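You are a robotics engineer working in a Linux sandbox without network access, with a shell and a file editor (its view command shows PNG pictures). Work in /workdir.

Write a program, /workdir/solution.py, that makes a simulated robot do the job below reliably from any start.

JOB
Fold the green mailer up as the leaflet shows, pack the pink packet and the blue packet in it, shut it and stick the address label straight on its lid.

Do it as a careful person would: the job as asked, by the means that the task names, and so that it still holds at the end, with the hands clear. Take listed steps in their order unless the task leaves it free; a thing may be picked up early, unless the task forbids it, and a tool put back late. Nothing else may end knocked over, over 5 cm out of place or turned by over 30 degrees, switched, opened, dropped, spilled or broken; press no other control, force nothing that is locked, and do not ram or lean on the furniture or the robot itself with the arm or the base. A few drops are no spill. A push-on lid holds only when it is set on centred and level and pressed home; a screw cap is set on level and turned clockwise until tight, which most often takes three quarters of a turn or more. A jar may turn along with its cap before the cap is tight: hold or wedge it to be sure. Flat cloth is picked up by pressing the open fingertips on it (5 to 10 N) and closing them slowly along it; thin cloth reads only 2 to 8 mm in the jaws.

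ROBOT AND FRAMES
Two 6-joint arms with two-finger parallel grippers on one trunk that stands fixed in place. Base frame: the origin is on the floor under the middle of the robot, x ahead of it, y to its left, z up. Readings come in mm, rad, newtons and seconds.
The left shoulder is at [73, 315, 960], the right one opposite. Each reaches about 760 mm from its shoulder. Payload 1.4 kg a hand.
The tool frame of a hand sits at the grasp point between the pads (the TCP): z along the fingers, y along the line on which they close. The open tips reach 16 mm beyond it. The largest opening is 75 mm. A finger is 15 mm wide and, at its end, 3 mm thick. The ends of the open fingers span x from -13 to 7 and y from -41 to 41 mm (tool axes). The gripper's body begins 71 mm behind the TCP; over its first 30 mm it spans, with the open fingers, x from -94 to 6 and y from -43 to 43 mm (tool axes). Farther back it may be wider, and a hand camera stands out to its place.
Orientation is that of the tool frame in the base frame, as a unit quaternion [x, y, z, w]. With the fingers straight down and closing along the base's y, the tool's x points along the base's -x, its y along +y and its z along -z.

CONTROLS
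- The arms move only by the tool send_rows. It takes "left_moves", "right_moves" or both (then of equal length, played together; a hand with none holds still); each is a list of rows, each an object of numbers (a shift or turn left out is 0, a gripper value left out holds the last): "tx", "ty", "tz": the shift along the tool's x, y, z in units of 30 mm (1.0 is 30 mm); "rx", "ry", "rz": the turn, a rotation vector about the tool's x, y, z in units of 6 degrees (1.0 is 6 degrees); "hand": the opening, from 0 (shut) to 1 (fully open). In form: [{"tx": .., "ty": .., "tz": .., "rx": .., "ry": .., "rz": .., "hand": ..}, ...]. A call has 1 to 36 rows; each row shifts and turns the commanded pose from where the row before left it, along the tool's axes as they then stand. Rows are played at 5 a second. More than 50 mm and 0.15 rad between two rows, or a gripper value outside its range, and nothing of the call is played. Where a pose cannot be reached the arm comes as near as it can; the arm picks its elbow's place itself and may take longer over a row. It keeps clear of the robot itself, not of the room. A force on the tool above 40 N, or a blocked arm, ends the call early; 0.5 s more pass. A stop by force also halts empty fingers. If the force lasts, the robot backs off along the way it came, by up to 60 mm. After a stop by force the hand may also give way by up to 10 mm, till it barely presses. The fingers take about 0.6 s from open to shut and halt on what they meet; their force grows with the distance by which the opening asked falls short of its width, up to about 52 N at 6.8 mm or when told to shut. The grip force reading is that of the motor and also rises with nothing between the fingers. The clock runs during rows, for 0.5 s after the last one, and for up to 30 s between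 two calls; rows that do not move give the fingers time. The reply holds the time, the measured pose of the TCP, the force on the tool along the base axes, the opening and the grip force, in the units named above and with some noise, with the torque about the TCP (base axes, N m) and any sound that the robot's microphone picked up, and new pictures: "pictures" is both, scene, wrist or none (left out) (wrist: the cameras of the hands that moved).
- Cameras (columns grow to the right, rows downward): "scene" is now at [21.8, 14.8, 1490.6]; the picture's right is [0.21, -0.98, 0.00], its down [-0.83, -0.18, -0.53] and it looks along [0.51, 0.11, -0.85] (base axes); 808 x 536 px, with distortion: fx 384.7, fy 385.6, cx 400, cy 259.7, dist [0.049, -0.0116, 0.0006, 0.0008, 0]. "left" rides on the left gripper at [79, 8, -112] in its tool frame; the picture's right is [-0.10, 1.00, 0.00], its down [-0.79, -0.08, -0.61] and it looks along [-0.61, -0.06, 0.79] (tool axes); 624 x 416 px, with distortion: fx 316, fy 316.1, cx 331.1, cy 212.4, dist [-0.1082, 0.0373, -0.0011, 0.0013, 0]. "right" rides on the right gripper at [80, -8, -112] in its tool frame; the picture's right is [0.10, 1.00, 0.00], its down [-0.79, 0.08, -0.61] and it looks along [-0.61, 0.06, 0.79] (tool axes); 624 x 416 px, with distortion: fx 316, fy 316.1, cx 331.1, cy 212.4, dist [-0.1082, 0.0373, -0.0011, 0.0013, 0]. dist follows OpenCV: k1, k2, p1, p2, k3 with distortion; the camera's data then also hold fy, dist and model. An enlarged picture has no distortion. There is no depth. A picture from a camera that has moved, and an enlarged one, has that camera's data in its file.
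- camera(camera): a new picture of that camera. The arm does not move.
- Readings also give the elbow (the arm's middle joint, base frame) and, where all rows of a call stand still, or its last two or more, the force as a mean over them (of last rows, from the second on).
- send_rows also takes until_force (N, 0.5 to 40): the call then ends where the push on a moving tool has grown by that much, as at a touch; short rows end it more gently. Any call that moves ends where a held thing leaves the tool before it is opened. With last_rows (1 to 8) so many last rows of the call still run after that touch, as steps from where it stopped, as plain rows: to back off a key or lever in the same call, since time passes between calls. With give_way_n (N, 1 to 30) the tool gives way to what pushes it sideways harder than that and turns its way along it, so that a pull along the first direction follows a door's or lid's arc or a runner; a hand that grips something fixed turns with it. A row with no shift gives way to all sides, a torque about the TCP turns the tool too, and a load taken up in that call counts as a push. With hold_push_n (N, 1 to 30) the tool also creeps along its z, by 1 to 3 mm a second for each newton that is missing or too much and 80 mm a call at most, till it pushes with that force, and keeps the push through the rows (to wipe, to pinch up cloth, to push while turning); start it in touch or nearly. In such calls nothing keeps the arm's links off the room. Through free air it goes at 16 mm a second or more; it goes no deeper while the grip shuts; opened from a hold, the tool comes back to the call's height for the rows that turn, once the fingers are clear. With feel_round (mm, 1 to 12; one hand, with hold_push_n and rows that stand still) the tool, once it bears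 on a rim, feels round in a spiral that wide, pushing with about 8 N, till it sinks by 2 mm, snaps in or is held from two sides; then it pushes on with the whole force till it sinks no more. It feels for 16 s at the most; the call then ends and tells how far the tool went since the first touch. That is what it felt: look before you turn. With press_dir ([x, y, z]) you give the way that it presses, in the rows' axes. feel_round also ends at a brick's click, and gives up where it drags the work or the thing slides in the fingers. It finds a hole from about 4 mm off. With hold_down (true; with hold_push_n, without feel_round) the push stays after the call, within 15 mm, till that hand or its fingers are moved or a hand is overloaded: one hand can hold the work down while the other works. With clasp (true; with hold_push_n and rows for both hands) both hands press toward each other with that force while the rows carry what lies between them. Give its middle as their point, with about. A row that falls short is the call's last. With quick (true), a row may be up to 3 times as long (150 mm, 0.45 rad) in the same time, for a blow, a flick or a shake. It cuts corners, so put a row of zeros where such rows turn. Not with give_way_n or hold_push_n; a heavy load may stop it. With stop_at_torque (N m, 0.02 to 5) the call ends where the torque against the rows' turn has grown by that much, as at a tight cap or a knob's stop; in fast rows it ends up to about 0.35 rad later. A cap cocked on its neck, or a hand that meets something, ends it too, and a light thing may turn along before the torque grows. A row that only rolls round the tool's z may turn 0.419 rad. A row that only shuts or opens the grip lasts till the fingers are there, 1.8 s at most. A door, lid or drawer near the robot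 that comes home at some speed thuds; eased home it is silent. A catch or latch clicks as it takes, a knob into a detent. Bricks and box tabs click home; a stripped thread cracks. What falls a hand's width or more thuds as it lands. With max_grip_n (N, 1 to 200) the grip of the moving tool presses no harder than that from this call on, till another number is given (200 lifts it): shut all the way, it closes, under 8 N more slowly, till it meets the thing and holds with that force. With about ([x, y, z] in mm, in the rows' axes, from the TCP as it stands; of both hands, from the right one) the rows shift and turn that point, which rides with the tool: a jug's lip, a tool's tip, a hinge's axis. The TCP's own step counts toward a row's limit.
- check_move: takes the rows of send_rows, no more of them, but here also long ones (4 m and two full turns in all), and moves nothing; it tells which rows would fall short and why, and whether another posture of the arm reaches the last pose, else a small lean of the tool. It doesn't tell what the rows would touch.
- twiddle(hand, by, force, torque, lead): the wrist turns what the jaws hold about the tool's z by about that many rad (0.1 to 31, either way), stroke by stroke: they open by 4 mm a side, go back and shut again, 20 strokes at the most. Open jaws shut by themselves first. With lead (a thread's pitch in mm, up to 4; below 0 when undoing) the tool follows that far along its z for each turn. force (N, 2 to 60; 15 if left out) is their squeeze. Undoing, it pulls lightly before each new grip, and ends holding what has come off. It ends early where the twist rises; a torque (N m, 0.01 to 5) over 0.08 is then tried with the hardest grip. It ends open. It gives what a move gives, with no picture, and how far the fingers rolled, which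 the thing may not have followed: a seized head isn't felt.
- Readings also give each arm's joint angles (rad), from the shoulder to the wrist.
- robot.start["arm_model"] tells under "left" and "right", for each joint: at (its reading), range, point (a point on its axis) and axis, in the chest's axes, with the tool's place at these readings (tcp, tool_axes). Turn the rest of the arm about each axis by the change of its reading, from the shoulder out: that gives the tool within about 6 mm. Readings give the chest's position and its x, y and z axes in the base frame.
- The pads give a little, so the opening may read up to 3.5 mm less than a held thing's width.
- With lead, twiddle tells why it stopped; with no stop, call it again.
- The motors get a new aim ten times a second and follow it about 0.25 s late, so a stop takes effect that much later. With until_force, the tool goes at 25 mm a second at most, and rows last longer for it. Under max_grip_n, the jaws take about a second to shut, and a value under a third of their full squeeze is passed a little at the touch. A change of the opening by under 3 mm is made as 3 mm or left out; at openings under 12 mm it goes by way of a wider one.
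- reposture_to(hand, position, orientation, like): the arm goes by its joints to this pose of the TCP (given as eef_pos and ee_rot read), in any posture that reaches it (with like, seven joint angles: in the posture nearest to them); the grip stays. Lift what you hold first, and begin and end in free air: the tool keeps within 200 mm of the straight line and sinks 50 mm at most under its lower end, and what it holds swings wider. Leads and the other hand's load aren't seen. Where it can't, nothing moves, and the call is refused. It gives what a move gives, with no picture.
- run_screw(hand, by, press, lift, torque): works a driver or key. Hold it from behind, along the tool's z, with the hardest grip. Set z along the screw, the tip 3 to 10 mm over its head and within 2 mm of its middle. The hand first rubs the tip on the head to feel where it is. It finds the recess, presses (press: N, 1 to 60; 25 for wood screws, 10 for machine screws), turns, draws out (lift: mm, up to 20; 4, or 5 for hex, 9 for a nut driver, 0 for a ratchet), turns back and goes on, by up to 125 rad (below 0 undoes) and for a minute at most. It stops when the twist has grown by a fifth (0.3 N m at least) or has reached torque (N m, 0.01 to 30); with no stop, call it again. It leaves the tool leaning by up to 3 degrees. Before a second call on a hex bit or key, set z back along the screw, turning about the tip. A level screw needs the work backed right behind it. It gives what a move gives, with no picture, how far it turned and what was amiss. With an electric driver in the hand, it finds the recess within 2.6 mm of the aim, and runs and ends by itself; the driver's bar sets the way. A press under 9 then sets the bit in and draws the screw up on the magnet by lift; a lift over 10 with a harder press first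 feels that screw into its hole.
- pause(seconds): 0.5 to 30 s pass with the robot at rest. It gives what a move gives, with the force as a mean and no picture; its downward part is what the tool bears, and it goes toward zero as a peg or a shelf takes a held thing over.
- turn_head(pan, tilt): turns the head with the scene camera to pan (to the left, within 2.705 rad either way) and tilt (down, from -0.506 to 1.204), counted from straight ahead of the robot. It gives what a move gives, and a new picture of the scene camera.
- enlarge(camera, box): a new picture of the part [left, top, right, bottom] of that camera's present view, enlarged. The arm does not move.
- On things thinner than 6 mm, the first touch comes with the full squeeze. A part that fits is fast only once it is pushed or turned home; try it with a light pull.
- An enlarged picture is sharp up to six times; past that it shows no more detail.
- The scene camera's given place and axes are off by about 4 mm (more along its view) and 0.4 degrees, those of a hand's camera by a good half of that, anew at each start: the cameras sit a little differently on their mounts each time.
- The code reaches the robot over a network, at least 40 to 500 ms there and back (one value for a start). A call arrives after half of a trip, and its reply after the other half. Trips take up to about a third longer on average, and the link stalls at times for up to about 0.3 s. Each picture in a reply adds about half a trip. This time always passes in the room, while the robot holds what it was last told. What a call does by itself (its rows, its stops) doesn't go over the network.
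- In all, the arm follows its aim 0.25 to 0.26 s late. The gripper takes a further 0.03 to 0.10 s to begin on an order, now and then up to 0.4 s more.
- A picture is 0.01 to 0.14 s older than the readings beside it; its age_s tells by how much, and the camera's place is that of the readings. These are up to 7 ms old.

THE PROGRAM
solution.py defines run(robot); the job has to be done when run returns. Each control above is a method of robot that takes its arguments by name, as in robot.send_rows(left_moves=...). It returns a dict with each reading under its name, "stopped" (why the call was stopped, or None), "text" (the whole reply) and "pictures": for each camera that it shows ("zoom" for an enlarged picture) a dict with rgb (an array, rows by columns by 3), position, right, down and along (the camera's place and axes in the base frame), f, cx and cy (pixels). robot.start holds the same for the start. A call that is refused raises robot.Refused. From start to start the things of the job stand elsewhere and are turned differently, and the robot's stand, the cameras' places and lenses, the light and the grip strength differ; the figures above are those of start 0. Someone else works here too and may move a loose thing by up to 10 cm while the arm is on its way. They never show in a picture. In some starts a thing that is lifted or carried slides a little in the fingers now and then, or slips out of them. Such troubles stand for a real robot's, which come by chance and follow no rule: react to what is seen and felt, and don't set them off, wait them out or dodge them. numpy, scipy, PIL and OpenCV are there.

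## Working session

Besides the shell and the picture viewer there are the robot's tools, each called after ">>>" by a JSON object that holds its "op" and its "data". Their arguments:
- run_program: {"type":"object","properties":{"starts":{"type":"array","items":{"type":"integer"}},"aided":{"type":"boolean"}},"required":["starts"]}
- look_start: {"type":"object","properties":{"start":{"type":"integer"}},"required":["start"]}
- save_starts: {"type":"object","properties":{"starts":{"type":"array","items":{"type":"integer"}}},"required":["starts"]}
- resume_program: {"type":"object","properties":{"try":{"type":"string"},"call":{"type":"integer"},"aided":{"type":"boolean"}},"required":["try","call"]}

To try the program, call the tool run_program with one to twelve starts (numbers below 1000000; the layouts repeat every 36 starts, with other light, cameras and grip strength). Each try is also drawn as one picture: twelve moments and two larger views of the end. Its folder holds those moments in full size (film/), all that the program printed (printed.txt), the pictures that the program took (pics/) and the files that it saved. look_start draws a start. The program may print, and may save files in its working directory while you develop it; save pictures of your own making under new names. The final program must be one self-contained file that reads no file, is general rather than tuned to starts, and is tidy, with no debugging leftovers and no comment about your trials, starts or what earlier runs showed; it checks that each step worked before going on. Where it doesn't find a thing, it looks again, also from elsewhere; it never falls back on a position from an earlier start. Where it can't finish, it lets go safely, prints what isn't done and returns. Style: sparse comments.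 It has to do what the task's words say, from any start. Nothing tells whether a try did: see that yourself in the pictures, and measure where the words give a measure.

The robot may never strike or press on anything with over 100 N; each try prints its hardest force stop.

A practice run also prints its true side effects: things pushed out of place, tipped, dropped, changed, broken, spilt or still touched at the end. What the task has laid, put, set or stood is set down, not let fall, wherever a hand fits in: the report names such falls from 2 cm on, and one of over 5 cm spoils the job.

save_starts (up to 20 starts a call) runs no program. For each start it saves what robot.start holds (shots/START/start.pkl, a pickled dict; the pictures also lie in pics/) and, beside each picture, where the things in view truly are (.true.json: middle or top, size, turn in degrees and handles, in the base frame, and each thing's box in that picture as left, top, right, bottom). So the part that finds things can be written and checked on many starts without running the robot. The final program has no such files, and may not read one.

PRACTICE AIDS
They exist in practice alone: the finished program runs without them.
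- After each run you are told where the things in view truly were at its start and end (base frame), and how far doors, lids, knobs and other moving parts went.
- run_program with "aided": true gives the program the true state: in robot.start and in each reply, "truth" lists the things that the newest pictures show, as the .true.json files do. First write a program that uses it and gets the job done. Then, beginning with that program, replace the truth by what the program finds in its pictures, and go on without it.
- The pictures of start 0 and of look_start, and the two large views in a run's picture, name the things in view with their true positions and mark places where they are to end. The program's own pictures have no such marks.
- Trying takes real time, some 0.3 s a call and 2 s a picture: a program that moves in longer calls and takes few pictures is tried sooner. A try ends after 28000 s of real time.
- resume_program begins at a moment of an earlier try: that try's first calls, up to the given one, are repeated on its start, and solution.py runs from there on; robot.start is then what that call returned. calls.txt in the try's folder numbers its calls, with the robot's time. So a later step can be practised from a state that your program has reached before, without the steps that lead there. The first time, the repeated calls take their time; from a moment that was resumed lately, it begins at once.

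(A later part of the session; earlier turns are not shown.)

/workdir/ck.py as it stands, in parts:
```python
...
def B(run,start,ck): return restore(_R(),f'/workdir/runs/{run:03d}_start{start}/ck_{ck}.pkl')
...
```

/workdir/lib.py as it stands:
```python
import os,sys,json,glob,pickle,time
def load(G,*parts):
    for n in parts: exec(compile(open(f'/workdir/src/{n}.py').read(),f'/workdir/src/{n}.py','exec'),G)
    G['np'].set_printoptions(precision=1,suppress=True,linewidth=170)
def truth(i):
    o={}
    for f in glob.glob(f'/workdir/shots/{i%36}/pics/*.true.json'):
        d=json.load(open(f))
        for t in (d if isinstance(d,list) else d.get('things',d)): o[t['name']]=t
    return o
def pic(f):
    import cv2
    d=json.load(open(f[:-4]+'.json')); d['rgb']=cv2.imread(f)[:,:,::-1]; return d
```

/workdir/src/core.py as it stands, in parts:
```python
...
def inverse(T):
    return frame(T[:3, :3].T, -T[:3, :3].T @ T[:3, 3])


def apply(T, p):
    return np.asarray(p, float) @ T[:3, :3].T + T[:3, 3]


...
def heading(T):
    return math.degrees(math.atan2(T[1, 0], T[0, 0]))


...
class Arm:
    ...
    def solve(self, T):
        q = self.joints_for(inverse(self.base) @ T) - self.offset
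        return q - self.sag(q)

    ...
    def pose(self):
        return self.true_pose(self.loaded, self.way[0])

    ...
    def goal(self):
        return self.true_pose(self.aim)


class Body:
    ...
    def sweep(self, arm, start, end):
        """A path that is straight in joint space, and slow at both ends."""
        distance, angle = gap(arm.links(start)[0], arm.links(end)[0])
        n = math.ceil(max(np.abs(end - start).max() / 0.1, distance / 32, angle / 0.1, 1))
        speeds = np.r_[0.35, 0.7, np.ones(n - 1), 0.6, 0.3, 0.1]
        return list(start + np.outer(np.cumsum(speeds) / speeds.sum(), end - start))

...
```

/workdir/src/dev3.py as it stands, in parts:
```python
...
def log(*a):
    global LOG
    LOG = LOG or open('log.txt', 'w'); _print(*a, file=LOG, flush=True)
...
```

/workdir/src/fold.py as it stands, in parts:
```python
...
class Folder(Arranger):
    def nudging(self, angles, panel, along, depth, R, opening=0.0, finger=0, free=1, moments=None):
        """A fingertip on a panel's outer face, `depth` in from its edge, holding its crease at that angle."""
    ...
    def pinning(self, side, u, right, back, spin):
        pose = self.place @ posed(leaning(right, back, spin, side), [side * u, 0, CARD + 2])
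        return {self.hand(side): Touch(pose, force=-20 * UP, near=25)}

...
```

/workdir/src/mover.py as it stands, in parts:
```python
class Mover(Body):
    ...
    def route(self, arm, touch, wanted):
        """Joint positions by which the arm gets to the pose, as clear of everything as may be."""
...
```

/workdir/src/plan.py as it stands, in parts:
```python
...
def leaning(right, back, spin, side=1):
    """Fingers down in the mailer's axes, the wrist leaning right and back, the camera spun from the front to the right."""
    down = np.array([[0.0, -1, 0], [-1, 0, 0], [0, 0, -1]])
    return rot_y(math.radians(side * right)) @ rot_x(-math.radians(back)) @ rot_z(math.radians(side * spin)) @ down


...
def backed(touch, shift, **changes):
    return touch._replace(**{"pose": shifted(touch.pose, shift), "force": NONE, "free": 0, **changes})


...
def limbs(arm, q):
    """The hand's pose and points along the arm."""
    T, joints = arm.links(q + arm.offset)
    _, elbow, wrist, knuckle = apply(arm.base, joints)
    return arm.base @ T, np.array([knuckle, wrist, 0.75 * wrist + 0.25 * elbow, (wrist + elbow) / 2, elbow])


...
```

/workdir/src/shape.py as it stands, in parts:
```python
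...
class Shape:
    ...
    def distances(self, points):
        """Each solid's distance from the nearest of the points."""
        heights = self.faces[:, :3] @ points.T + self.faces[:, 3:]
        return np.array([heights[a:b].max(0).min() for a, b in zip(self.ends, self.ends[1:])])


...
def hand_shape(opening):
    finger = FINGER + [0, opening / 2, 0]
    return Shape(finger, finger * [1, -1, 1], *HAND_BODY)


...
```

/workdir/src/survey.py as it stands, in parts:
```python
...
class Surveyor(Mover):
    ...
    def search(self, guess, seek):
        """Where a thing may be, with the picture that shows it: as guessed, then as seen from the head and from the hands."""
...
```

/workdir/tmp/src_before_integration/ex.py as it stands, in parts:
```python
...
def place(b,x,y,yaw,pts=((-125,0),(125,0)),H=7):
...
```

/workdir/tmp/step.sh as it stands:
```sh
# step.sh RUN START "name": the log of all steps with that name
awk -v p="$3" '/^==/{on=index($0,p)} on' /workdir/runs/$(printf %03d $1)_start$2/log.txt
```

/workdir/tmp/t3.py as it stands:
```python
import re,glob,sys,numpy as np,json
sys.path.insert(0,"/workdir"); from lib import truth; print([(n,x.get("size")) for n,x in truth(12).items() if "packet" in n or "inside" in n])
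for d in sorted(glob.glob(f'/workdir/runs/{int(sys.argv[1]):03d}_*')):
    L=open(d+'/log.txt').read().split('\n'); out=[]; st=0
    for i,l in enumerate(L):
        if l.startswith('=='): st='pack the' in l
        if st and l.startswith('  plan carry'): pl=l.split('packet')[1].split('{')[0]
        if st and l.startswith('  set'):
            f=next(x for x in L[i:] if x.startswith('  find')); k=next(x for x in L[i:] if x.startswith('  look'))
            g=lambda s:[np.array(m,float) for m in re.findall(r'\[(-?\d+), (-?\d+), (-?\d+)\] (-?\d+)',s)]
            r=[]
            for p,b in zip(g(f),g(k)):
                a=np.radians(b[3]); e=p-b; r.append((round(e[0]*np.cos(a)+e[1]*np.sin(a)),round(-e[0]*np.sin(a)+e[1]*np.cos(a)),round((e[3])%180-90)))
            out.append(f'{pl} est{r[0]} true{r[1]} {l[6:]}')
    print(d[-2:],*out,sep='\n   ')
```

View /workdir/tmp/a.png

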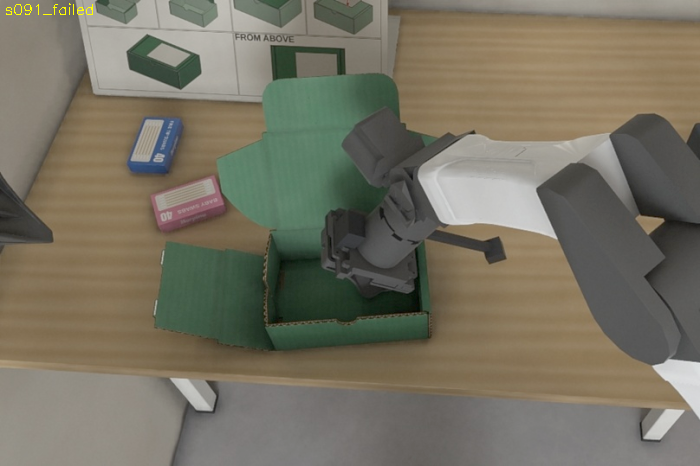

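```bash
cd /workdir && cat dry.py | head -60; sh tmp/step.sh 90 26 "lock the left" | grep "plan roll\|route\|leant" | cut -c1-120; grep -h "route" runs/0{83,90}_start*/log.txt | awk '{print $2 substr($3,1,4)}' | tr '\n' ' '; grep -l "leant" runs/0{80,83,90}_start*/log.txt
```

```text
"""dry.py LAYOUT [words]: runs the job on a kinematic stand-in; draws the planned stages whose title has one of the words."""
import sys,pickle,os,time
os.environ['OMP_NUM_THREADS']=os.environ['OPENBLAS_NUM_THREADS']='1'
sys.path.insert(0,'/workdir')
from lib import load,truth
load(globals(),*'core blank shape plan sight mover survey pack arrange fold lid label main dev3'.split())
cv2.setNumThreads(1)
RESUME={}; UNTIL=os.environ.get('UNTIL'); LIMIT=1e9; DRY=True; log=print; SHOTS=[]; WORDS=sys.argv[2:]
def draw(b,st,tag):
    polys=[]
    for n,T in folded(st.angles).items():
        o=np.array(PANELS[n][3],float); polys.append((apply(st.place@T,np.c_[o,np.full(len(o),1.5)]),(70,170,70)))
    sol=[(apply(t.pose,V),(200,140,90) if a.side>0 else (90,140,220)) for a,t in st.hands.items() for V in hand_shape(t.opening).solids]+[(V,(170,170,170)) for V in b.room.solids[4:] if V[:,2].max()<900]
    for V,col in sol:
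        h=ConvexHull(V)
        for s,e in zip(h.simplices,h.equations): polys.append((V[s],tuple(float(c*(.65+.35*e[:3]@[-.4,.3,.85])) for c in col)))
    ims=[]; u=unit(st.place[:3,0]*[1,1,0]); v=np.cross(UP,u)
    for right,up in((u,v),(u,UP),(v,UP)):
        near=np.cross(right,up); im=np.full((250,310,3),245,np.uint8); c=st.place[:3,3]+30*v+[0,0,110]
        for V,col in sorted(polys,key=lambda p:(p[0]@near).mean()):
            p=np.c_[155+(V-c)@right*.6,150-(V-c)@up*.6].round().astype(np.int32); cv2.fillPoly(im,[p],col)
            if len(V)>3: cv2.polylines(im,[p],True,(0,70,0),1)
        ims.append(im)
    cv2.putText(ims[0],tag,(4,16),0,.5,(0,0,0)); SHOTS.append(np.vstack(ims))
def drawn(b,what,stages):
    if any(w in what for w in WORDS):
        for st in stages: draw(b,st,what)
ROWS=[0]
class Any(float):
    def __lt__(a,b): return b!=55
    def __gt__(a,b): return True
def play(self,paths,grips=None,leads=None,**o):
    st=self.parted(paths,grips or{},leads or{}); n=len(next(iter(st.values()))); ROWS[0]+=n*.2+.8
    for a in paths:
        if self.sightings:
            w={}
            for i,(q,g,lead) in enumerate(st[a]):
                o=self.hand(a.side); op=(a.grip if g is None else g)*WIDEST; m=margins(self.stage({a:Touch(a.true_pose(q),op),o:Touch(o.true_pose(st[o][i][0]) if o in st else o.goal,o.grip*WIDEST)}),self.room)
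                C,J=a.links(q+lead+LAG*a.way); m['cmd']=min(TRUNK.distances(apply(C,hand_shape(4*round(op/4)).points)).min()-14,TRUNK.distances(J[2:]).min()-58)
                P=apply(a.true_pose(q),hand_shape(4*round(op/4)).points); fixed=[k for k,V in enumerate(self.room.solids) if k>1 and V[:,2].max()>775]
                m['fixed']=min(self.room.distances(P)[fixed].min(),self.room.distances(limbs(a,q)[1])[fixed].min()-45)-4; m['table']=m[a.name+' table']; m['hands']+=3
                for k in('cmd','fixed','table','hands'):
                    if m[k]<min(float(os.environ.get('NEAR',0)),w.get(k,[99])[0]): w[k]=(round(m[k]),i+1)
            if w: print('  NEAR',a.name,w,len(st[a]),' '.join(f'{f.name}:{f.lineno}' for f in traceback.extract_stack()[2:-1]))
        for r in self.rows(a,st[a]):
            d=30*np.linalg.norm([r['tx'],r['ty'],r['tz']]); t=np.radians(6)*np.linalg.norm([r['rx'],r['ry'],r['rz']])
            if d>49 or t>.147: print('ROW TOO LONG',d,t)
        a.q=a.aim+FLEX*a.lead/(1/STIFFNESS+FLEX); a.opening=Any(); a.read=a.links(a.q)[0]
    return True
class Fake:
    class Refused(Exception): pass
    def __init__(s,i): s.start=pickle.load(open(f'/workdir/shots/{i%36}/start.pkl','rb'))
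    def __getattr__(s,n): return lambda **k:s.start if n!="pause" else {"text":""}
def calibrate(b):
    t=truth(LAYOUT); P=lambda n,z:frame(turn(UP,t[n]['yaw']),[*t[n]['centre'][:2],z])
    b.table=pickle.load(open('/workdir/tmp/tables.pkl','rb'))[LAYOUT]
    b.place=P('green mailer',740); b.loose={c:P(c+' packet',749) for c in PACKETS if c+' packet' in t}
    for c in PACKETS: b.loose.setdefault(c,b.table@frame(None,[-400-100*(c=='pink'),-120,9]))
    b.loose['label']=b.loose['feeder']=P('address label',815) if 'address label' in t else b.table@frame(turn(UP,-90),[-330,-900,75])
    if not all(n in t for n in('address label','pink packet','blue packet')): print('GUESSED',[n for n in('address label','pink packet','blue packet') if n not in t])
  plan roll a side wall [19, -25, 19, 35, 1, 90] {}
  route left 41 [0, 2, 1]
!! 898.6 the left forearm leant on something, up to 18 N | stopped in row 10 (left hand): the arm was blocked; the comma
!! 901.0 the left forearm leant on something, up to 14 N
!! 903.9 the left forearm leant on something, up to 11 N
!! 905.2 the left forearm leant on something, up to 21 N | stopped in row 4 (left hand): the arm was blocked; the comman
  plan roll a side wall [22, -22, 20, 33, 2, 90] {}
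  route left 53 [0, 15, 5, 1]
!! 930.0 the left forearm leant on something, up to 18 N | stopped in row 20 (left hand): the arm was blocked; the comma
!! 932.4 the left forearm leant on something, up to 14 N
!! 935.3 the left forearm leant on something, up to 11 N
!! 937.9 the left forearm leant on something, up to 17 N
  plan roll a side wall [18, -26, 22, 32, 0, 91] {}
  route left 47 [0, 2, 1]
!! 960.5 the left forearm leant on something, up to 28 N | stopped in row 11 (left hand): the arm was blocked; the comma
!! 962.9 the left forearm leant on something, up to 14 N
!! 965.8 the left forearm leant on something, up to 12 N
!! 967.0 the left forearm leant on something, up to 15 N | stopped in row 3 (left hand): the arm was blocked; the comman
  plan roll a side wall [14, -30, 14, 38, 3, 90] {}
  route left 39 [0, 17, 6, 1]
!! 992.4 the left forearm leant on something, up to 22 N | stopped in row 24 (left hand): the arm was blocked; the comma
!! 994.8 the left forearm leant on something, up to 13 N
!! 997.7 the left forearm leant on something, up to 12 N
!! 999.1 the left forearm leant on something, up to 19 N | stopped in row 4 (left hand): the arm was blocked; the comman
  plan roll a side wall [21, -36, -4, 24, -20, 4] {'hands': (6, 6)}
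  route left 20 [0, 11, 8, 1]
left13 left20 left20 left41 left53 left47 left39 left20 left75 right25 right31 runs/080_start7/log.txt
runs/090_start26/log.txt
```

```bash
cd /workdir && python3 - <<'E'
exec(open('/workdir/ck.py').read())
import json,glob
b=B(90,26,14)
L,R=b.arms
# state at the failure from the picture-less log: rebuild the route
pin=b.pinning(1,19,35,1,90)[R]; R.aim=R.q=R.solve(pin.pose)
ang={('outer',-1):32,('top',-1):0,('inner',-1):0}
t=b.nudging(ang,('inner',-1),19,22,leaning(55,-25,0,-1),0,-1,1)
t=backed(t,-8*t.axes[0]-32*b.place[:3,0])
print('rest',L.goal[:3,3],'target',t.pose[:3,3], L.aim.round(2), L.solve(t.pose).round(2))
way=b.route(L,t,24)
path=[q for s,e in zip(way,way[1:]) for q in b.sweep(L,s,e)]
for i,q in enumerate(path):
    T,l=limbs(L,q); P=apply(T,hand_shape(0).points)
    print(i+1,np.round(q,2).tolist(),'wall dist knuckle,wrist,..elbow',(-apply(inverse(b.table),l)[:,1]).round(),'hand %.0f'%-apply(inverse(b.table),P)[:,1].max(), 'leaflet %.0f'%b.room.distances(l)[-3])
E
grep "leant" runs/080_start7/log.txt | head -3; python3 - <<'E'
import json
for t in json.load(open('/workdir/shots/26/pics/000_scene.true.json')):
    if 'table' in t['name'] or 'wall' in t['name'] and 'mailer' not in t['name']: print(t)
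E
```

```text
rest [360.9 384.  949.7] target [411.4 339.6 788.1] [-0.5  0.2  1.8  1.1  0.9 -0.5] [-0.5  0.7  2.   0.3  0.6 -0.1]
  route left 42 [0, 16, 5, 1]
1 [-0.53, 0.22, 1.76, 1.09, 0.94, -0.55] wall dist knuckle,wrist,..elbow [ 72.  75. 111. 146. 216.] hand 24 leaflet 483
2 [-0.53, 0.18, 1.74, 1.12, 0.98, -0.57] wall dist knuckle,wrist,..elbow [ 76.  80. 115. 151. 221.] hand 29 leaflet 491
3 [-0.53, 0.13, 1.72, 1.16, 1.04, -0.61] wall dist knuckle,wrist,..elbow [ 82.  87. 122. 158. 228.] hand 38 leaflet 503
4 [-0.53, 0.09, 1.7, 1.21, 1.1, -0.64] wall dist knuckle,wrist,..elbow [ 89.  95. 130. 165. 235.] hand 48 leaflet 516
5 [-0.52, 0.04, 1.68, 1.25, 1.16, -0.68] wall dist knuckle,wrist,..elbow [ 96. 103. 138. 173. 242.] hand 56 leaflet 529
6 [-0.52, -0.01, 1.66, 1.3, 1.22, -0.72] wall dist knuckle,wrist,..elbow [104. 112. 147. 181. 249.] hand 64 leaflet 544
7 [-0.52, -0.06, 1.64, 1.34, 1.28, -0.75] wall dist knuckle,wrist,..elbow [113. 122. 156. 189. 256.] hand 71 leaflet 560
8 [-0.51, -0.09, 1.62, 1.37, 1.32, -0.77] wall dist knuckle,wrist,..elbow [118. 128. 161. 194. 261.] hand 71 leaflet 569
9 [-0.51, -0.1, 1.62, 1.38, 1.34, -0.78] wall dist knuckle,wrist,..elbow [121. 131. 164. 197. 263.] hand 71 leaflet 574
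10 [-0.51, -0.11, 1.61, 1.39, 1.34, -0.79] wall dist knuckle,wrist,..elbow [122. 132. 165. 198. 263.] hand 72 leaflet 576
11 [-0.51, -0.09, 1.62, 1.36, 1.32, -0.77] wall dist knuckle,wrist,..elbow [118. 128. 161. 194. 260.] hand 71 leaflet 568
12 [-0.51, -0.05, 1.65, 1.3, 1.28, -0.73] wall dist knuckle,wrist,..elbow [111. 120. 154. 188. 255.] hand 70 leaflet 553
13 [-0.51, 0.01, 1.68, 1.22, 1.21, -0.68] wall dist knuckle,wrist,..elbow [101. 110. 145. 179. 247.] hand 61 leaflet 533
14 [-0.51, 0.07, 1.71, 1.14, 1.15, -0.62] wall dist knuckle,wrist,..elbow [ 92. 101. 136. 170. 239.] hand 53 leaflet 514
15 [-0.51, 0.12, 1.74, 1.06, 1.08, -0.57] wall dist knuckle,wrist,..elbow [ 85.  94. 128. 162. 230.] hand 42 leaflet 496
16 [-0.51, 0.18, 1.77, 0.98, 1.02, -0.52] wall dist knuckle,wrist,..elbow [ 78.  87. 121. 155. 222.] hand 33 leaflet 480
17 [-0.51, 0.24, 1.8, 0.9, 0.95, -0.46] wall dist knuckle,wrist,..elbow [ 73.  81. 115. 148. 215.] hand 25 leaflet 465
18 [-0.51, 0.29, 1.83, 0.82, 0.89, -0.41] wall dist knuckle,wrist,..elbow [ 69.  77. 109. 142. 207.] hand 18 leaflet 452
19 [-0.51, 0.35, 1.87, 0.74, 0.83, -0.35] wall dist knuckle,wrist,..elbow [ 66.  73. 105. 136. 199.] hand 13 leaflet 440
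20 [-0.51, 0.41, 1.9, 0.66, 0.76, -0.3] wall dist knuckle,wrist,..elbow [ 64.  71. 101. 131. 192.] hand 10 leaflet 430
21 [-0.51, 0.46, 1.93, 0.58, 0.7, -0.25] wall dist knuckle,wrist,..elbow [ 63.  70.  99. 127. 184.] hand 8 leaflet 422
22 [-0.51, 0.52, 1.96, 0.5, 0.63, -0.19] wall dist knuckle,wrist,..elbow [ 63.  70.  97. 124. 177.] hand 8 leaflet 416
23 [-0.51, 0.55, 1.98, 0.45, 0.59, -0.16] wall dist knuckle,wrist,..elbow [ 64.  71.  96. 122. 173.] hand 8 leaflet 413
24 [-0.51, 0.57, 1.99, 0.43, 0.57, -0.15] wall dist knuckle,wrist,..elbow [ 65.  71.  96. 121. 171.] hand 9 leaflet 411
25 [-0.51, 0.58, 1.99, 0.42, 0.57, -0.14] wall dist knuckle,wrist,..elbow [ 65.  71.  96. 121. 170.] hand 9 leaflet 411
26 [-0.51, 0.59, 1.99, 0.4, 0.57, -0.14] wall dist knuckle,wrist,..elbow [ 65.  71.  95. 120. 168.] hand 8 leaflet 409
27 [-0.51, 0.63, 2.0, 0.36, 0.57, -0.14] wall dist knuckle,wrist,..elbow [ 64.  71.  94. 118. 164.] hand 8 leaflet 406
28 [-0.51, 0.67, 2.0, 0.31, 0.57, -0.14] wall dist knuckle,wrist,..elbow [ 64.  71.  93. 115. 159.] hand 8 leaflet 402
29 [-0.51, 0.7, 2.01, 0.28, 0.57, -0.14] wall dist knuckle,wrist,..elbow [ 64.  71.  92. 113. 156.] hand 8 leaflet 399
30 [-0.51, 0.72, 2.01, 0.26, 0.57, -0.14] wall dist knuckle,wrist,..elbow [ 65.  71.  92. 113. 154.] hand 8 leaflet 398
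31 [-0.51, 0.72, 2.01, 0.26, 0.57, -0.14] wall dist knuckle,wrist,..elbow [ 65.  71.  92. 112. 154.] hand 9 leaflet 398
!! 991.7 the left forearm leant on something, up to 21 N | stopped in row 8 (left hand): the arm was blocked; the commanded pose is now the measured one
!! 994.3 the left forearm leant on something, up to 13 N
!! 996.9 the left forearm leant on something, up to 13 NTraceback (most recent call last):
  File "<stdin>", line 3, in <module>
TypeError: string indices must be integers, not 'str'
```

```bash
cd /workdir && ls runs/090_start26/film runs/090_start26/*.png | head -20; grep -B12 "leant" runs/080_start7/log.txt | grep -v miss | head -14 | cut -c1-150
```

```text
runs/090_start26/film.png

runs/090_start26/film:
00_0s.png
01_46s.png
02_93s.png
03_157s.png
04_235s.png
05_388s.png
06_566s.png
07_830s.png
08_972s.png
09_1206s.png
10_1408s.png
11_1647s.png
* s078 rolled [374, 64, 741] -82 Lbe=80 Lfe=85 Ri=51 back=84 open [0.0, 37.7]
* s079 squeezed [375, 63, 741] -83 Lbe=80 Lfe=85 Ri=108 Rt=72 back=85 open [0.0, 8.7]
!! 936.1 heard: click, click
  look s080 370 11 [379, 56, 740] -83 true [375, 63, 741] -83 Lbe=80 Lfe=85 lid=-30
== 11 bend the left side up | call 407 t 949.3 real 1305 cpu 58
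  plan tip the box [5, -6] {}
  glance s081 125 3 [378, 58, 740] -83 true [375, 63, 741] -83 Lbe=80 Lfe=85 lid=-30
* s082 rocked [366, 102, 813] -82 tilt 54 Lbe=86 Lfe=86 Lo=54 open [2.0, 0.0]
  look s083 353 16 [376, 58, 740] -83 true [373, 65, 741] -82 Lbe=80 Lfe=84 Lo=25 lid=-30
== 12 lock the left side | call 419 t 975.5 real 1338 cpu 59
  plan roll a side wall [-11, -16, 1, 43, -3, 90] {}
  glance s084 283 13 [376, 59, 740] -83 true [373, 65, 741] -82 Lbe=80 Lfe=84(89) Lo=25 lid=-30
!! 991.7 the left forearm leant on something, up to 21 N | stopped in row 8 (left hand): the arm was blocked; the commanded pose is now the measured o
FAILED the left arm was stopped on its way
```

View /workdir/runs/090_start26/film/08_972s.png

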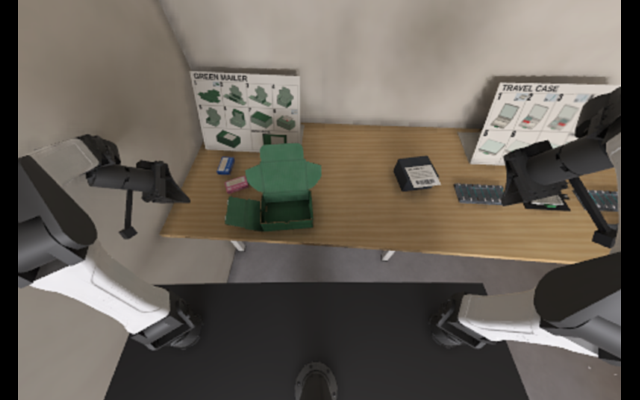

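```bash
cd /workdir && python3 - <<'E'
exec(open('/workdir/ck.py').read())
import pickle
tabs=pickle.load(open('tmp/tables.pkl','rb'))
for r,s,ks in((90,26,(13,14,15,16,17)),(80,7,(12,13,14))):
  for k in ks:
    try: b=B(r,s,k)
    except Exception as e: print(e); continue
    L=b.left; T,l=limbs(L,L.q); P=apply(T,hand_shape(0).points)
    print(s,k,L.q.round(2).tolist(),'wall',(-apply(inverse(b.table),l)[:,1]).round(),'hand %.0f'%-apply(inverse(b.table),P)[:,1].max(),'wrist',l[1].round(),'F',L.force)
  print(b.table[:3,3],heading(b.table),tabs[s][:3,3],heading(tabs[s]))
E
```

```text
26 13 [-0.51, -0.09, 1.6, 1.39, 1.35, -0.79] wall [120. 130. 163. 196. 261.] hand 69 wrist [ 257.  417. 1298.] F [ 1.2 -0.2  0.9]
26 14 [-0.54, 0.23, 1.77, 1.07, 0.92, -0.54] wall [ 70.  73. 108. 143. 213.] hand 21 wrist [ 334.  469. 1172.] F [ 0.6 -0.3 -0.3]
26 15 [-0.51, -0.11, 1.62, 1.39, 1.34, -0.79] wall [123. 133. 165. 198. 264.] hand 72 wrist [ 253.  415. 1298.] F [ 0.   0.5 -0.7]
26 16 [-0.52, 0.29, 1.8, 1.01, 0.87, -0.48] wall [ 69.  71. 105. 139. 206.] hand 18 wrist [ 345.  470. 1146.] F [-0.6  0.8 -0.5]
26 17 [-0.54, 0.3, 1.95, 0.8, 0.78, -0.39] wall [ 70.  74. 107. 139. 204.] hand 17 wrist [ 332.  468. 1108.] F [ 0.8 -0.5  0.5]
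[954.8 501.8 740. ] -3.7499999999999996 [943.3 503.1 740. ] -3.7499999999999996
7 12 [-0.48, -0.14, 1.64, 1.41, 1.32, -0.73] wall [ 98. 104. 125. 147. 190.] hand 29 wrist [ 253.  399. 1296.] F [1.3 0.5 0.7]
7 13 [-0.54, 0.21, 1.89, 1.21, 0.9, -0.62] wall [ 59.  55.  79. 104. 153.] hand 12 wrist [ 330.  455. 1147.] F [0.1 0.3 0.4]
7 14 [-0.48, -0.15, 1.64, 1.42, 1.32, -0.73] wall [ 98. 104. 126. 148. 191.] hand 30 wrist [ 250.  398. 1298.] F [-0.2  1.2 -1.1]
[848.9 557.6 740. ] 5.249999999999999 [847.4 508.8 740. ] 5.249999999999999
```

```bash
cd /workdir && for s in 32 35 26; do echo "#### $s"; awk '/^== .*tuck the lid/{on=1} /^== .*take the label/{on=0} on' runs/090_start$s/log.txt | grep -v "miss\|^!!\|glance\|  plan\|route" | sed 's/open \[.*//; s/ | call.*//; s/[LR][bf]e=[0-9()]* //g; s/[LR][tio]=[0-9()]* //g' | cut -c1-135 | head -24; done
```

```text
#### 32
== 21 tuck the lid in
* s146 tuck [383, -191, 741] -79 Lw=103 Rw=94 lid=46 tuck=95 
* s147 tuck [389, -188, 741] -79 Rw=94 lid=69 tuck=115 
* s148 free [388, -188, 743] -79 tilt 2 Lw=103 Rw=94 lid=62 tuck=104 
FAILED the card does not follow the hand
* s149 failed [388, -188, 742] -79 Lw=103 Rw=94 lid=61 tuck=105 
  look s150 271 17 [367, -199, 740] -85 true [371, -197, 741] -85 Lw=103(107) Rw=94 lid=36(43) tuck=68(91)
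== 22 tuck the lid in
* s153 tuck [360, -196, 741] -84 Lw=103 Rw=94 lid=46 
* s154 tuck [363, -195, 741] -85 Rw=94 lid=68 tuck=115 
* s155 free [362, -195, 741] -85 Lw=103 Rw=94 lid=68 tuck=104 
* s156 pressed [359, -196, 741] -85 Rw=94 
  home [ 5. -2.  4.] [ 2.  2. 10.]
  look s157 253 42 [354, -199, 740] -85 true [360, -196, 741] -85 Rw=94(90)
#### 35
== 20 tuck the lid in
* s133 tuck [445, 48, 741] -61 Lw=103 Rw=76 lid=12 tuck=115 
FAILED the card does not follow the hand
* s134 failed [445, 48, 741] -61 Lw=103 Rw=76 lid=-5 tuck=115 
  look s135 403 17 [428, 37, 740] -58 true [431, 37, 741] -58 Lw=103 tuck=67
== 21 fold the left wing in
* s138 pushed [384, -184, 743] -92 tilt 1 Lw=135 
* s139 swung [392, -196, 760] -90 tilt 13 Lw=172 Rw=75 lid=24 tuck=67 
  look s140 420 39 [459, 19, 740] -66 true [463, 20, 742] -66 Lw=104
== 22 fold the right wing in
* s143 pushed [421, 30, 741] -106 Rw=130 lid=2 tuck=87 
  look s144 358 51 [417, 30, 740] -106 true [421, 30, 741] -106 Lw=103 Rw=98 tuck=68
== 23 tuck the lid in
  elsewhere shut the lid -19.0 14.0 [-0.  7. 10.]
  look s146 365 32 [406, 7, 740] -80 true [410, 9, 741] -81 Lw=103 Rw=98
* s149 tuck [409, 9, 746] -79 tilt 4 Lw=103 Rw=98 lid=49 tuck=72 
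* s150 tuck [402, 9, 741] -77 Rw=98 lid=66 tuck=115 
* s151 free [402, 9, 742] -77 Lw=103 Rw=98 lid=66 tuck=106 
FAILED the card does not follow the hand
* s152 failed [402, 9, 744] -77 tilt 3 Lw=103 Rw=98 lid=66 tuck=106 
  look s153 233 27 [391, 2, 740] -81 true [395, 2, 741] -82 Lw=103 Rw=98(86)
== 24 tuck the lid in
* s156 tuck [386, 0, 741] -79 Lw=103 Rw=98 lid=49 
* s157 tuck [385, 1, 741] -78 Lw=103 Rw=98 lid=68 tuck=111 
#### 26
== 25 tuck the lid in
* s148 tuck [412, -193, 742] -66 Lw=103 Rw=74 lid=21 tuck=115 
FAILED the card does not follow the hand
* s149 failed [412, -197, 746] -62 tilt 4 Lw=103 Rw=74 lid=9 tuck=115 
  look s150 312 2 [387, -217, 740] -59 true [391, -216, 741] -59 Lw=103 Rw=74(128) lid=5 tuck=68
== 26 tuck the lid in
FAILED the card does not follow the hand
* s153 failed [391, -216, 743] -59 tilt 2 Lw=103 Rw=74 lid=22 tuck=96 
  look s154 319 2 [389, -217, 740] -58 true [393, -216, 741] -58 Lw=103 Rw=74(129) lid=5 tuck=68(72)
== 27 tuck the lid in
FAILED the card does not follow the hand
* s157 failed [394, -216, 741] -58 Lw=103 Rw=74 lid=23 tuck=95 
  look s158 321 2 [390, -217, 740] -58 true [394, -216, 741] -58 Lw=103 Rw=74(130) lid=5 tuck=68(72)
== 28 tuck the lid in
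FAILED the card does not follow the hand
* s161 failed [397, -217, 742] -57 tilt 1 Lw=103 Rw=74 lid=22 tuck=93 
  look s162 318 9 [393, -219, 740] -57 true [397, -217, 741] -57 Lw=103 Rw=74(130) lid=5 tuck=68(72)
== 29 tuck the lid in
FAILED the card does not follow the hand
* s165 failed [398, -217, 743] -57 tilt 2 Lw=103 Rw=74 lid=23 tuck=102 
  look s166 322 6 [396, -219, 740] -56 true [400, -218, 741] -56 Lw=103 Rw=74(130) lid=5 tuck=68(72)
GAVE UP five tries to tuck the lid in have failed
```

```bash
cd /workdir && cat > tmp/wing.py <<'E'
import re,glob,sys
for run in sys.argv[1:]:
  for d in sorted(glob.glob(f'runs/{int(run):03d}_start*'),key=lambda d:int(d.split('start')[1])):
    out=[];step='';n=0
    for l in open(d+'/log.txt'):
        if l.startswith('=='):
            step=l
            if 'wing in' in l or 'tuck the' in l: out.append('|'+l.split()[4][0]); n+='tuck' in l
        if n>1: break
        if 'wing in' not in step and 'tuck the' not in step: continue
        g=lambda k:(re.search(r' %s=(\S+)'%k,l) or [0,'90'])[1]
        if l.startswith(('*','  glance')): out.append(l.split()[2 if l[0]=='*' else 0][:2]+g('Rw')+'/'+g('lid'))
    if out: print(d[-2:],' '.join(out)[:170])
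E
python3 tmp/wing.py 90; sh tmp/step.sh 90 26 "wing in" | cut -c1-170
```

```text
24 |r gl90/90 gl90/90 pu131/-30 |l gl90/90 gl90/90 pu90/-30 sw94/44 |l gl93/14 gl93/14 tu93/45 tu93/63 fr93/56 fa93/55 |l
25 |r gl90/90 gl90/90 pu132/-34 |l gl90/90 gl90/90 pu90/-34 sw94/44 |l gl94/13 gl94/13 tu94/47 tu94/67 fr94/64 fa94/63 |r fa94/34 |r fa94/34 |r fa94/34 |r fa94/34
26 |r gl90/90 gl90/90 pu131/-34 |l gl90/90 gl90/90 pu90/-32 sw74/24 |l gl74(106)/5 gl74(110)/5 tu74/21 fa74/9 |l
28 |r gl90/90 gl90/90 pu131/-34 |l gl90/90 gl90/90 pu90/-33 sw94/44 |l gl94/13 gl94/12 tu94/46 tu94/71 fr94/69 fa94/73
31 |r gl90/90 gl90/90 pu135/-33 |l gl90/90 gl90/90 pu90/-32 sw90/44 |l gl88(107)/13 gl88(107)/13 tu90/48 tu90/66 fr90/63 fa90/59 |l
32 |r gl90/90 gl90/90 pu130/-33 |l gl90/90 gl90/90 pu90/-34 sw94/44 |l gl94/12 gl94/12 tu94/46 tu94/69 fr94/62 fa94/61 |l
34 |r gl90/90 gl90/90 pu134/-34 |l gl79(100)/90 gl90/90 pu90/-34 sw90/44 |l gl90/12 gl90/12 tu90/48 tu90/65 fr90/61 fa90/56 |l
35 |r gl90/90 gl90/90 pu133/-31 |l gl90/90 gl90/90 pu90/-32 sw77/24 |l gl76/5 gl76/5 tu76/12 fa76/-5 |l gl76/90 gl90/90 pu90/90 sw75/24 |r gl90/5 gl90/90 pu130/2 |l
== 23 fold the right wing in | call 681 t 1300.5 real 2922 cpu 98
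  plan flatten a wing [6, 173, -3, 10, 30, 47, 187, 0] {}
  glance s137 101 20 [407, -115, 740] -64 true [412, -114, 741] -64 
  glance s138 201 9 [396, 175, 740] -93 true [402, 175, 742] -93 
* s139 pushed [400, 177, 742] -92 Rw=131 lid=-34 tuck=56 open [2.2, 64.1]
  look s140 345 28 [393, 178, 740] -93 true [398, 178, 741] -93 Lw=56 lid=-35 tuck=56
== 24 fold the left wing in | call 702 t 1351.0 real 3036 cpu 100
  plan flatten a wing [14, -189, 2, 10, 30, 48, 181, 4] {}
  glance s141 174 15 [393, 178, 740] -92 true [398, 178, 741] -93 
  glance s142 192 10 [387, -189, 740] -88 true [391, -189, 742] -88 
* s143 pushed [391, -190, 741] -89 Lw=130 lid=-32 tuck=56 open [63.8, 2.2]
* s144 swung [403, -204, 762] -85 tilt 15 Lw=172 Rw=74 lid=24 tuck=55 open [7.0, 0.0]
  plan let the lid go [18, -190, 12] {}
  look s145 361 16 [406, -193, 740] -71 true [410, -192, 742] -71 Lw=104 Ri=85(90) Rt=95(90) Rw=74(106) lid=5 tuck=55
```

```bash
cd /workdir && sh tmp/step.sh 90 34 "wing in" | cut -c1-190; sh tmp/step.sh 90 35 "wing in" | cut -c1-190 | head -14; python3 tmp/t3.py 90 | cut -c1-200
```

```text
== 18 fold the right wing in | call 610 t 1249.2 real 2916 cpu 82
  plan flatten a wing [5, 153, -3, 10, 30, 47, 186, 1] {}
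  glance s118 191 22 [364, -37, 740] -69 true [362, -34, 741] -69 
  glance s119 198 11 [368, 153, 740] -93 true [367, 154, 741] -93 
* s120 pushed [367, 155, 741] -93 Rw=134 lid=-34 tuck=55 open [2.1, 63.9]
  look s121 321 15 [368, 155, 740] -93 true [367, 155, 741] -94 Lw=56 lid=-36 tuck=55
== 19 fold the left wing in | call 630 t 1299.2 real 3024 cpu 83
  plan flatten a wing [25, -167, 7, 10, 23, 47, 176, 7] {}
  glance s122 130 33 [368, 154, 740] -93 true [367, 155, 741] -94 Rw=79(100)
  glance s123 184 11 [389, -169, 740] -82 true [386, -166, 742] -83 
* s124 pushed [386, -170, 742] -84 Lw=129 lid=-34 tuck=55 open [63.7, 2.1]
* s125 swung [387, -173, 742] -81 tilt 1 Lw=172 lid=44 tuck=55 open [5.3, 0.0]
  plan let the lid go [36, -3, 12] {}
  look s126 295 18 [405, -14, 740] -74 true [403, -12, 741] -74 Lw=103 Rt=94 tuck=55
== 18 fold the right wing in | call 644 t 1212.5 real 2808 cpu 104
  plan flatten a wing [3, 158, -6, 10, 30, 47, 185, 1] {}
  glance s122 118 32 [414, -51, 740] -65 true [418, -50, 741] -65 
  glance s123 197 9 [403, 161, 740] -96 true [406, 161, 742] -96 
* s124 pushed [406, 164, 742] -95 Rw=133 lid=-31 tuck=53 open [2.1, 64.0]
  look s125 351 22 [402, 165, 740] -95 true [405, 165, 741] -95 Lw=57 lid=-34 tuck=53
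== 19 fold the left wing in | call 665 t 1261.2 real 2913 cpu 106
  plan flatten a wing [47, -116, 12, 9, 29, 48, 177, 7] {}
  glance s126 173 17 [401, 165, 740] -95 true [405, 165, 741] -95 
  glance s127 196 25 [441, -119, 740] -77 true [443, -118, 742] -78 tilt 1 
* s128 pushed [443, -120, 742] -79 Lw=134 lid=-32 tuck=53 open [64.0, 2.1]
* s129 swung [457, -131, 759] -72 tilt 11 Lw=172 Rw=77 lid=24 tuck=53 open [8.1, 0.0]
  plan let the lid go [18, 50, 20] {}
  look s130 376 33 [443, 47, 740] -61 true [446, 47, 742] -61 Lw=104 tuck=53
[('pink packet', [82.0, 50.0, 18.0]), ('green mailer inside', [132.0, 91.0]), ('blue packet', [82.0, 50.0, 18.0])]
24
    [-1, 0, 0, 19, 13, 1, 35]  est(32, 0, 0) true(32, -4, 0) [-0. -1. -1.]
    [-1, 180, 0, 19, 8, 4, 25]  est(-26, 7, 0) true(-26, 0, -1) [ 0.  1. -1.]
25
    [-1, 0, 0, 20, 14, 3, 35]  est(33, 1, 0) true(32, 0, 1) [-1. -2. -1.]
    [-1, 0, 0, 19, 7, 3, 24]  est(-26, 3, 0) true(-24, -1, 0) [1. 0. 0.]
26
    [-1, 180, 0, 32, 16, 2, 34]  est(35, 9, 0) true(36, 9, 0) [-2.  0.  0.]
    [-1, 0, 0, 30, 8, 4, 21]  est(-27, 4, 0) true(-26, -2, 0) [-2. -2.  0.]
27
28
    [-1, 0, 0, 19, 14, 3, 35]  est(33, 4, 0) true(32, 3, 1) [-0. -3. -0.]
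    [-1, 180, 0, 19, 7, 4, 23]  est(-25, 3, 0) true(-24, 1, 0) [ 1.  1. -2.]
29
30
31
    [-1, 0, 0, 20, 12, 7, 35]  est(39, 8, 0) true(38, 7, 0) [-1.  2. -5.]
    [-1, 0, 0, 20, 8, 4, 19]  est(-22, 3, 0) true(-20, 0, -1) [ 1.  1. -2.]
32
    [-1, 0, 0, 19, 12, 2, 35]  est(32, 5, 0) true(31, 4, 0) [-2. -1.  1.]
    [-1, 180, 0, 19, 8, 4, 25]  est(-28, 7, -1) true(-27, 5, -1) [-1.  1. -1.]
33
34
    [-1, 0, 0, 20, 15, 3, 35]  est(38, 5, 0) true(37, 6, 0) [-2.  2. -4.]
    [-1, 0, 0, 19, 8, 4, 19]  est(-19, 7, 0) true(-20, 4, 0) [ 1.  1. -3.]
35
    [-1, 180, 0, 20, 15, 2, 35]  est(34, 3, 0) true(34, 0, 0) [ 0. -3. -1.]
    [-1, 0, 0, 21, 8, 4, 24]  est(-25, 4, 0) true(-24, -3, -1) [ 1.  2. -3.]
```

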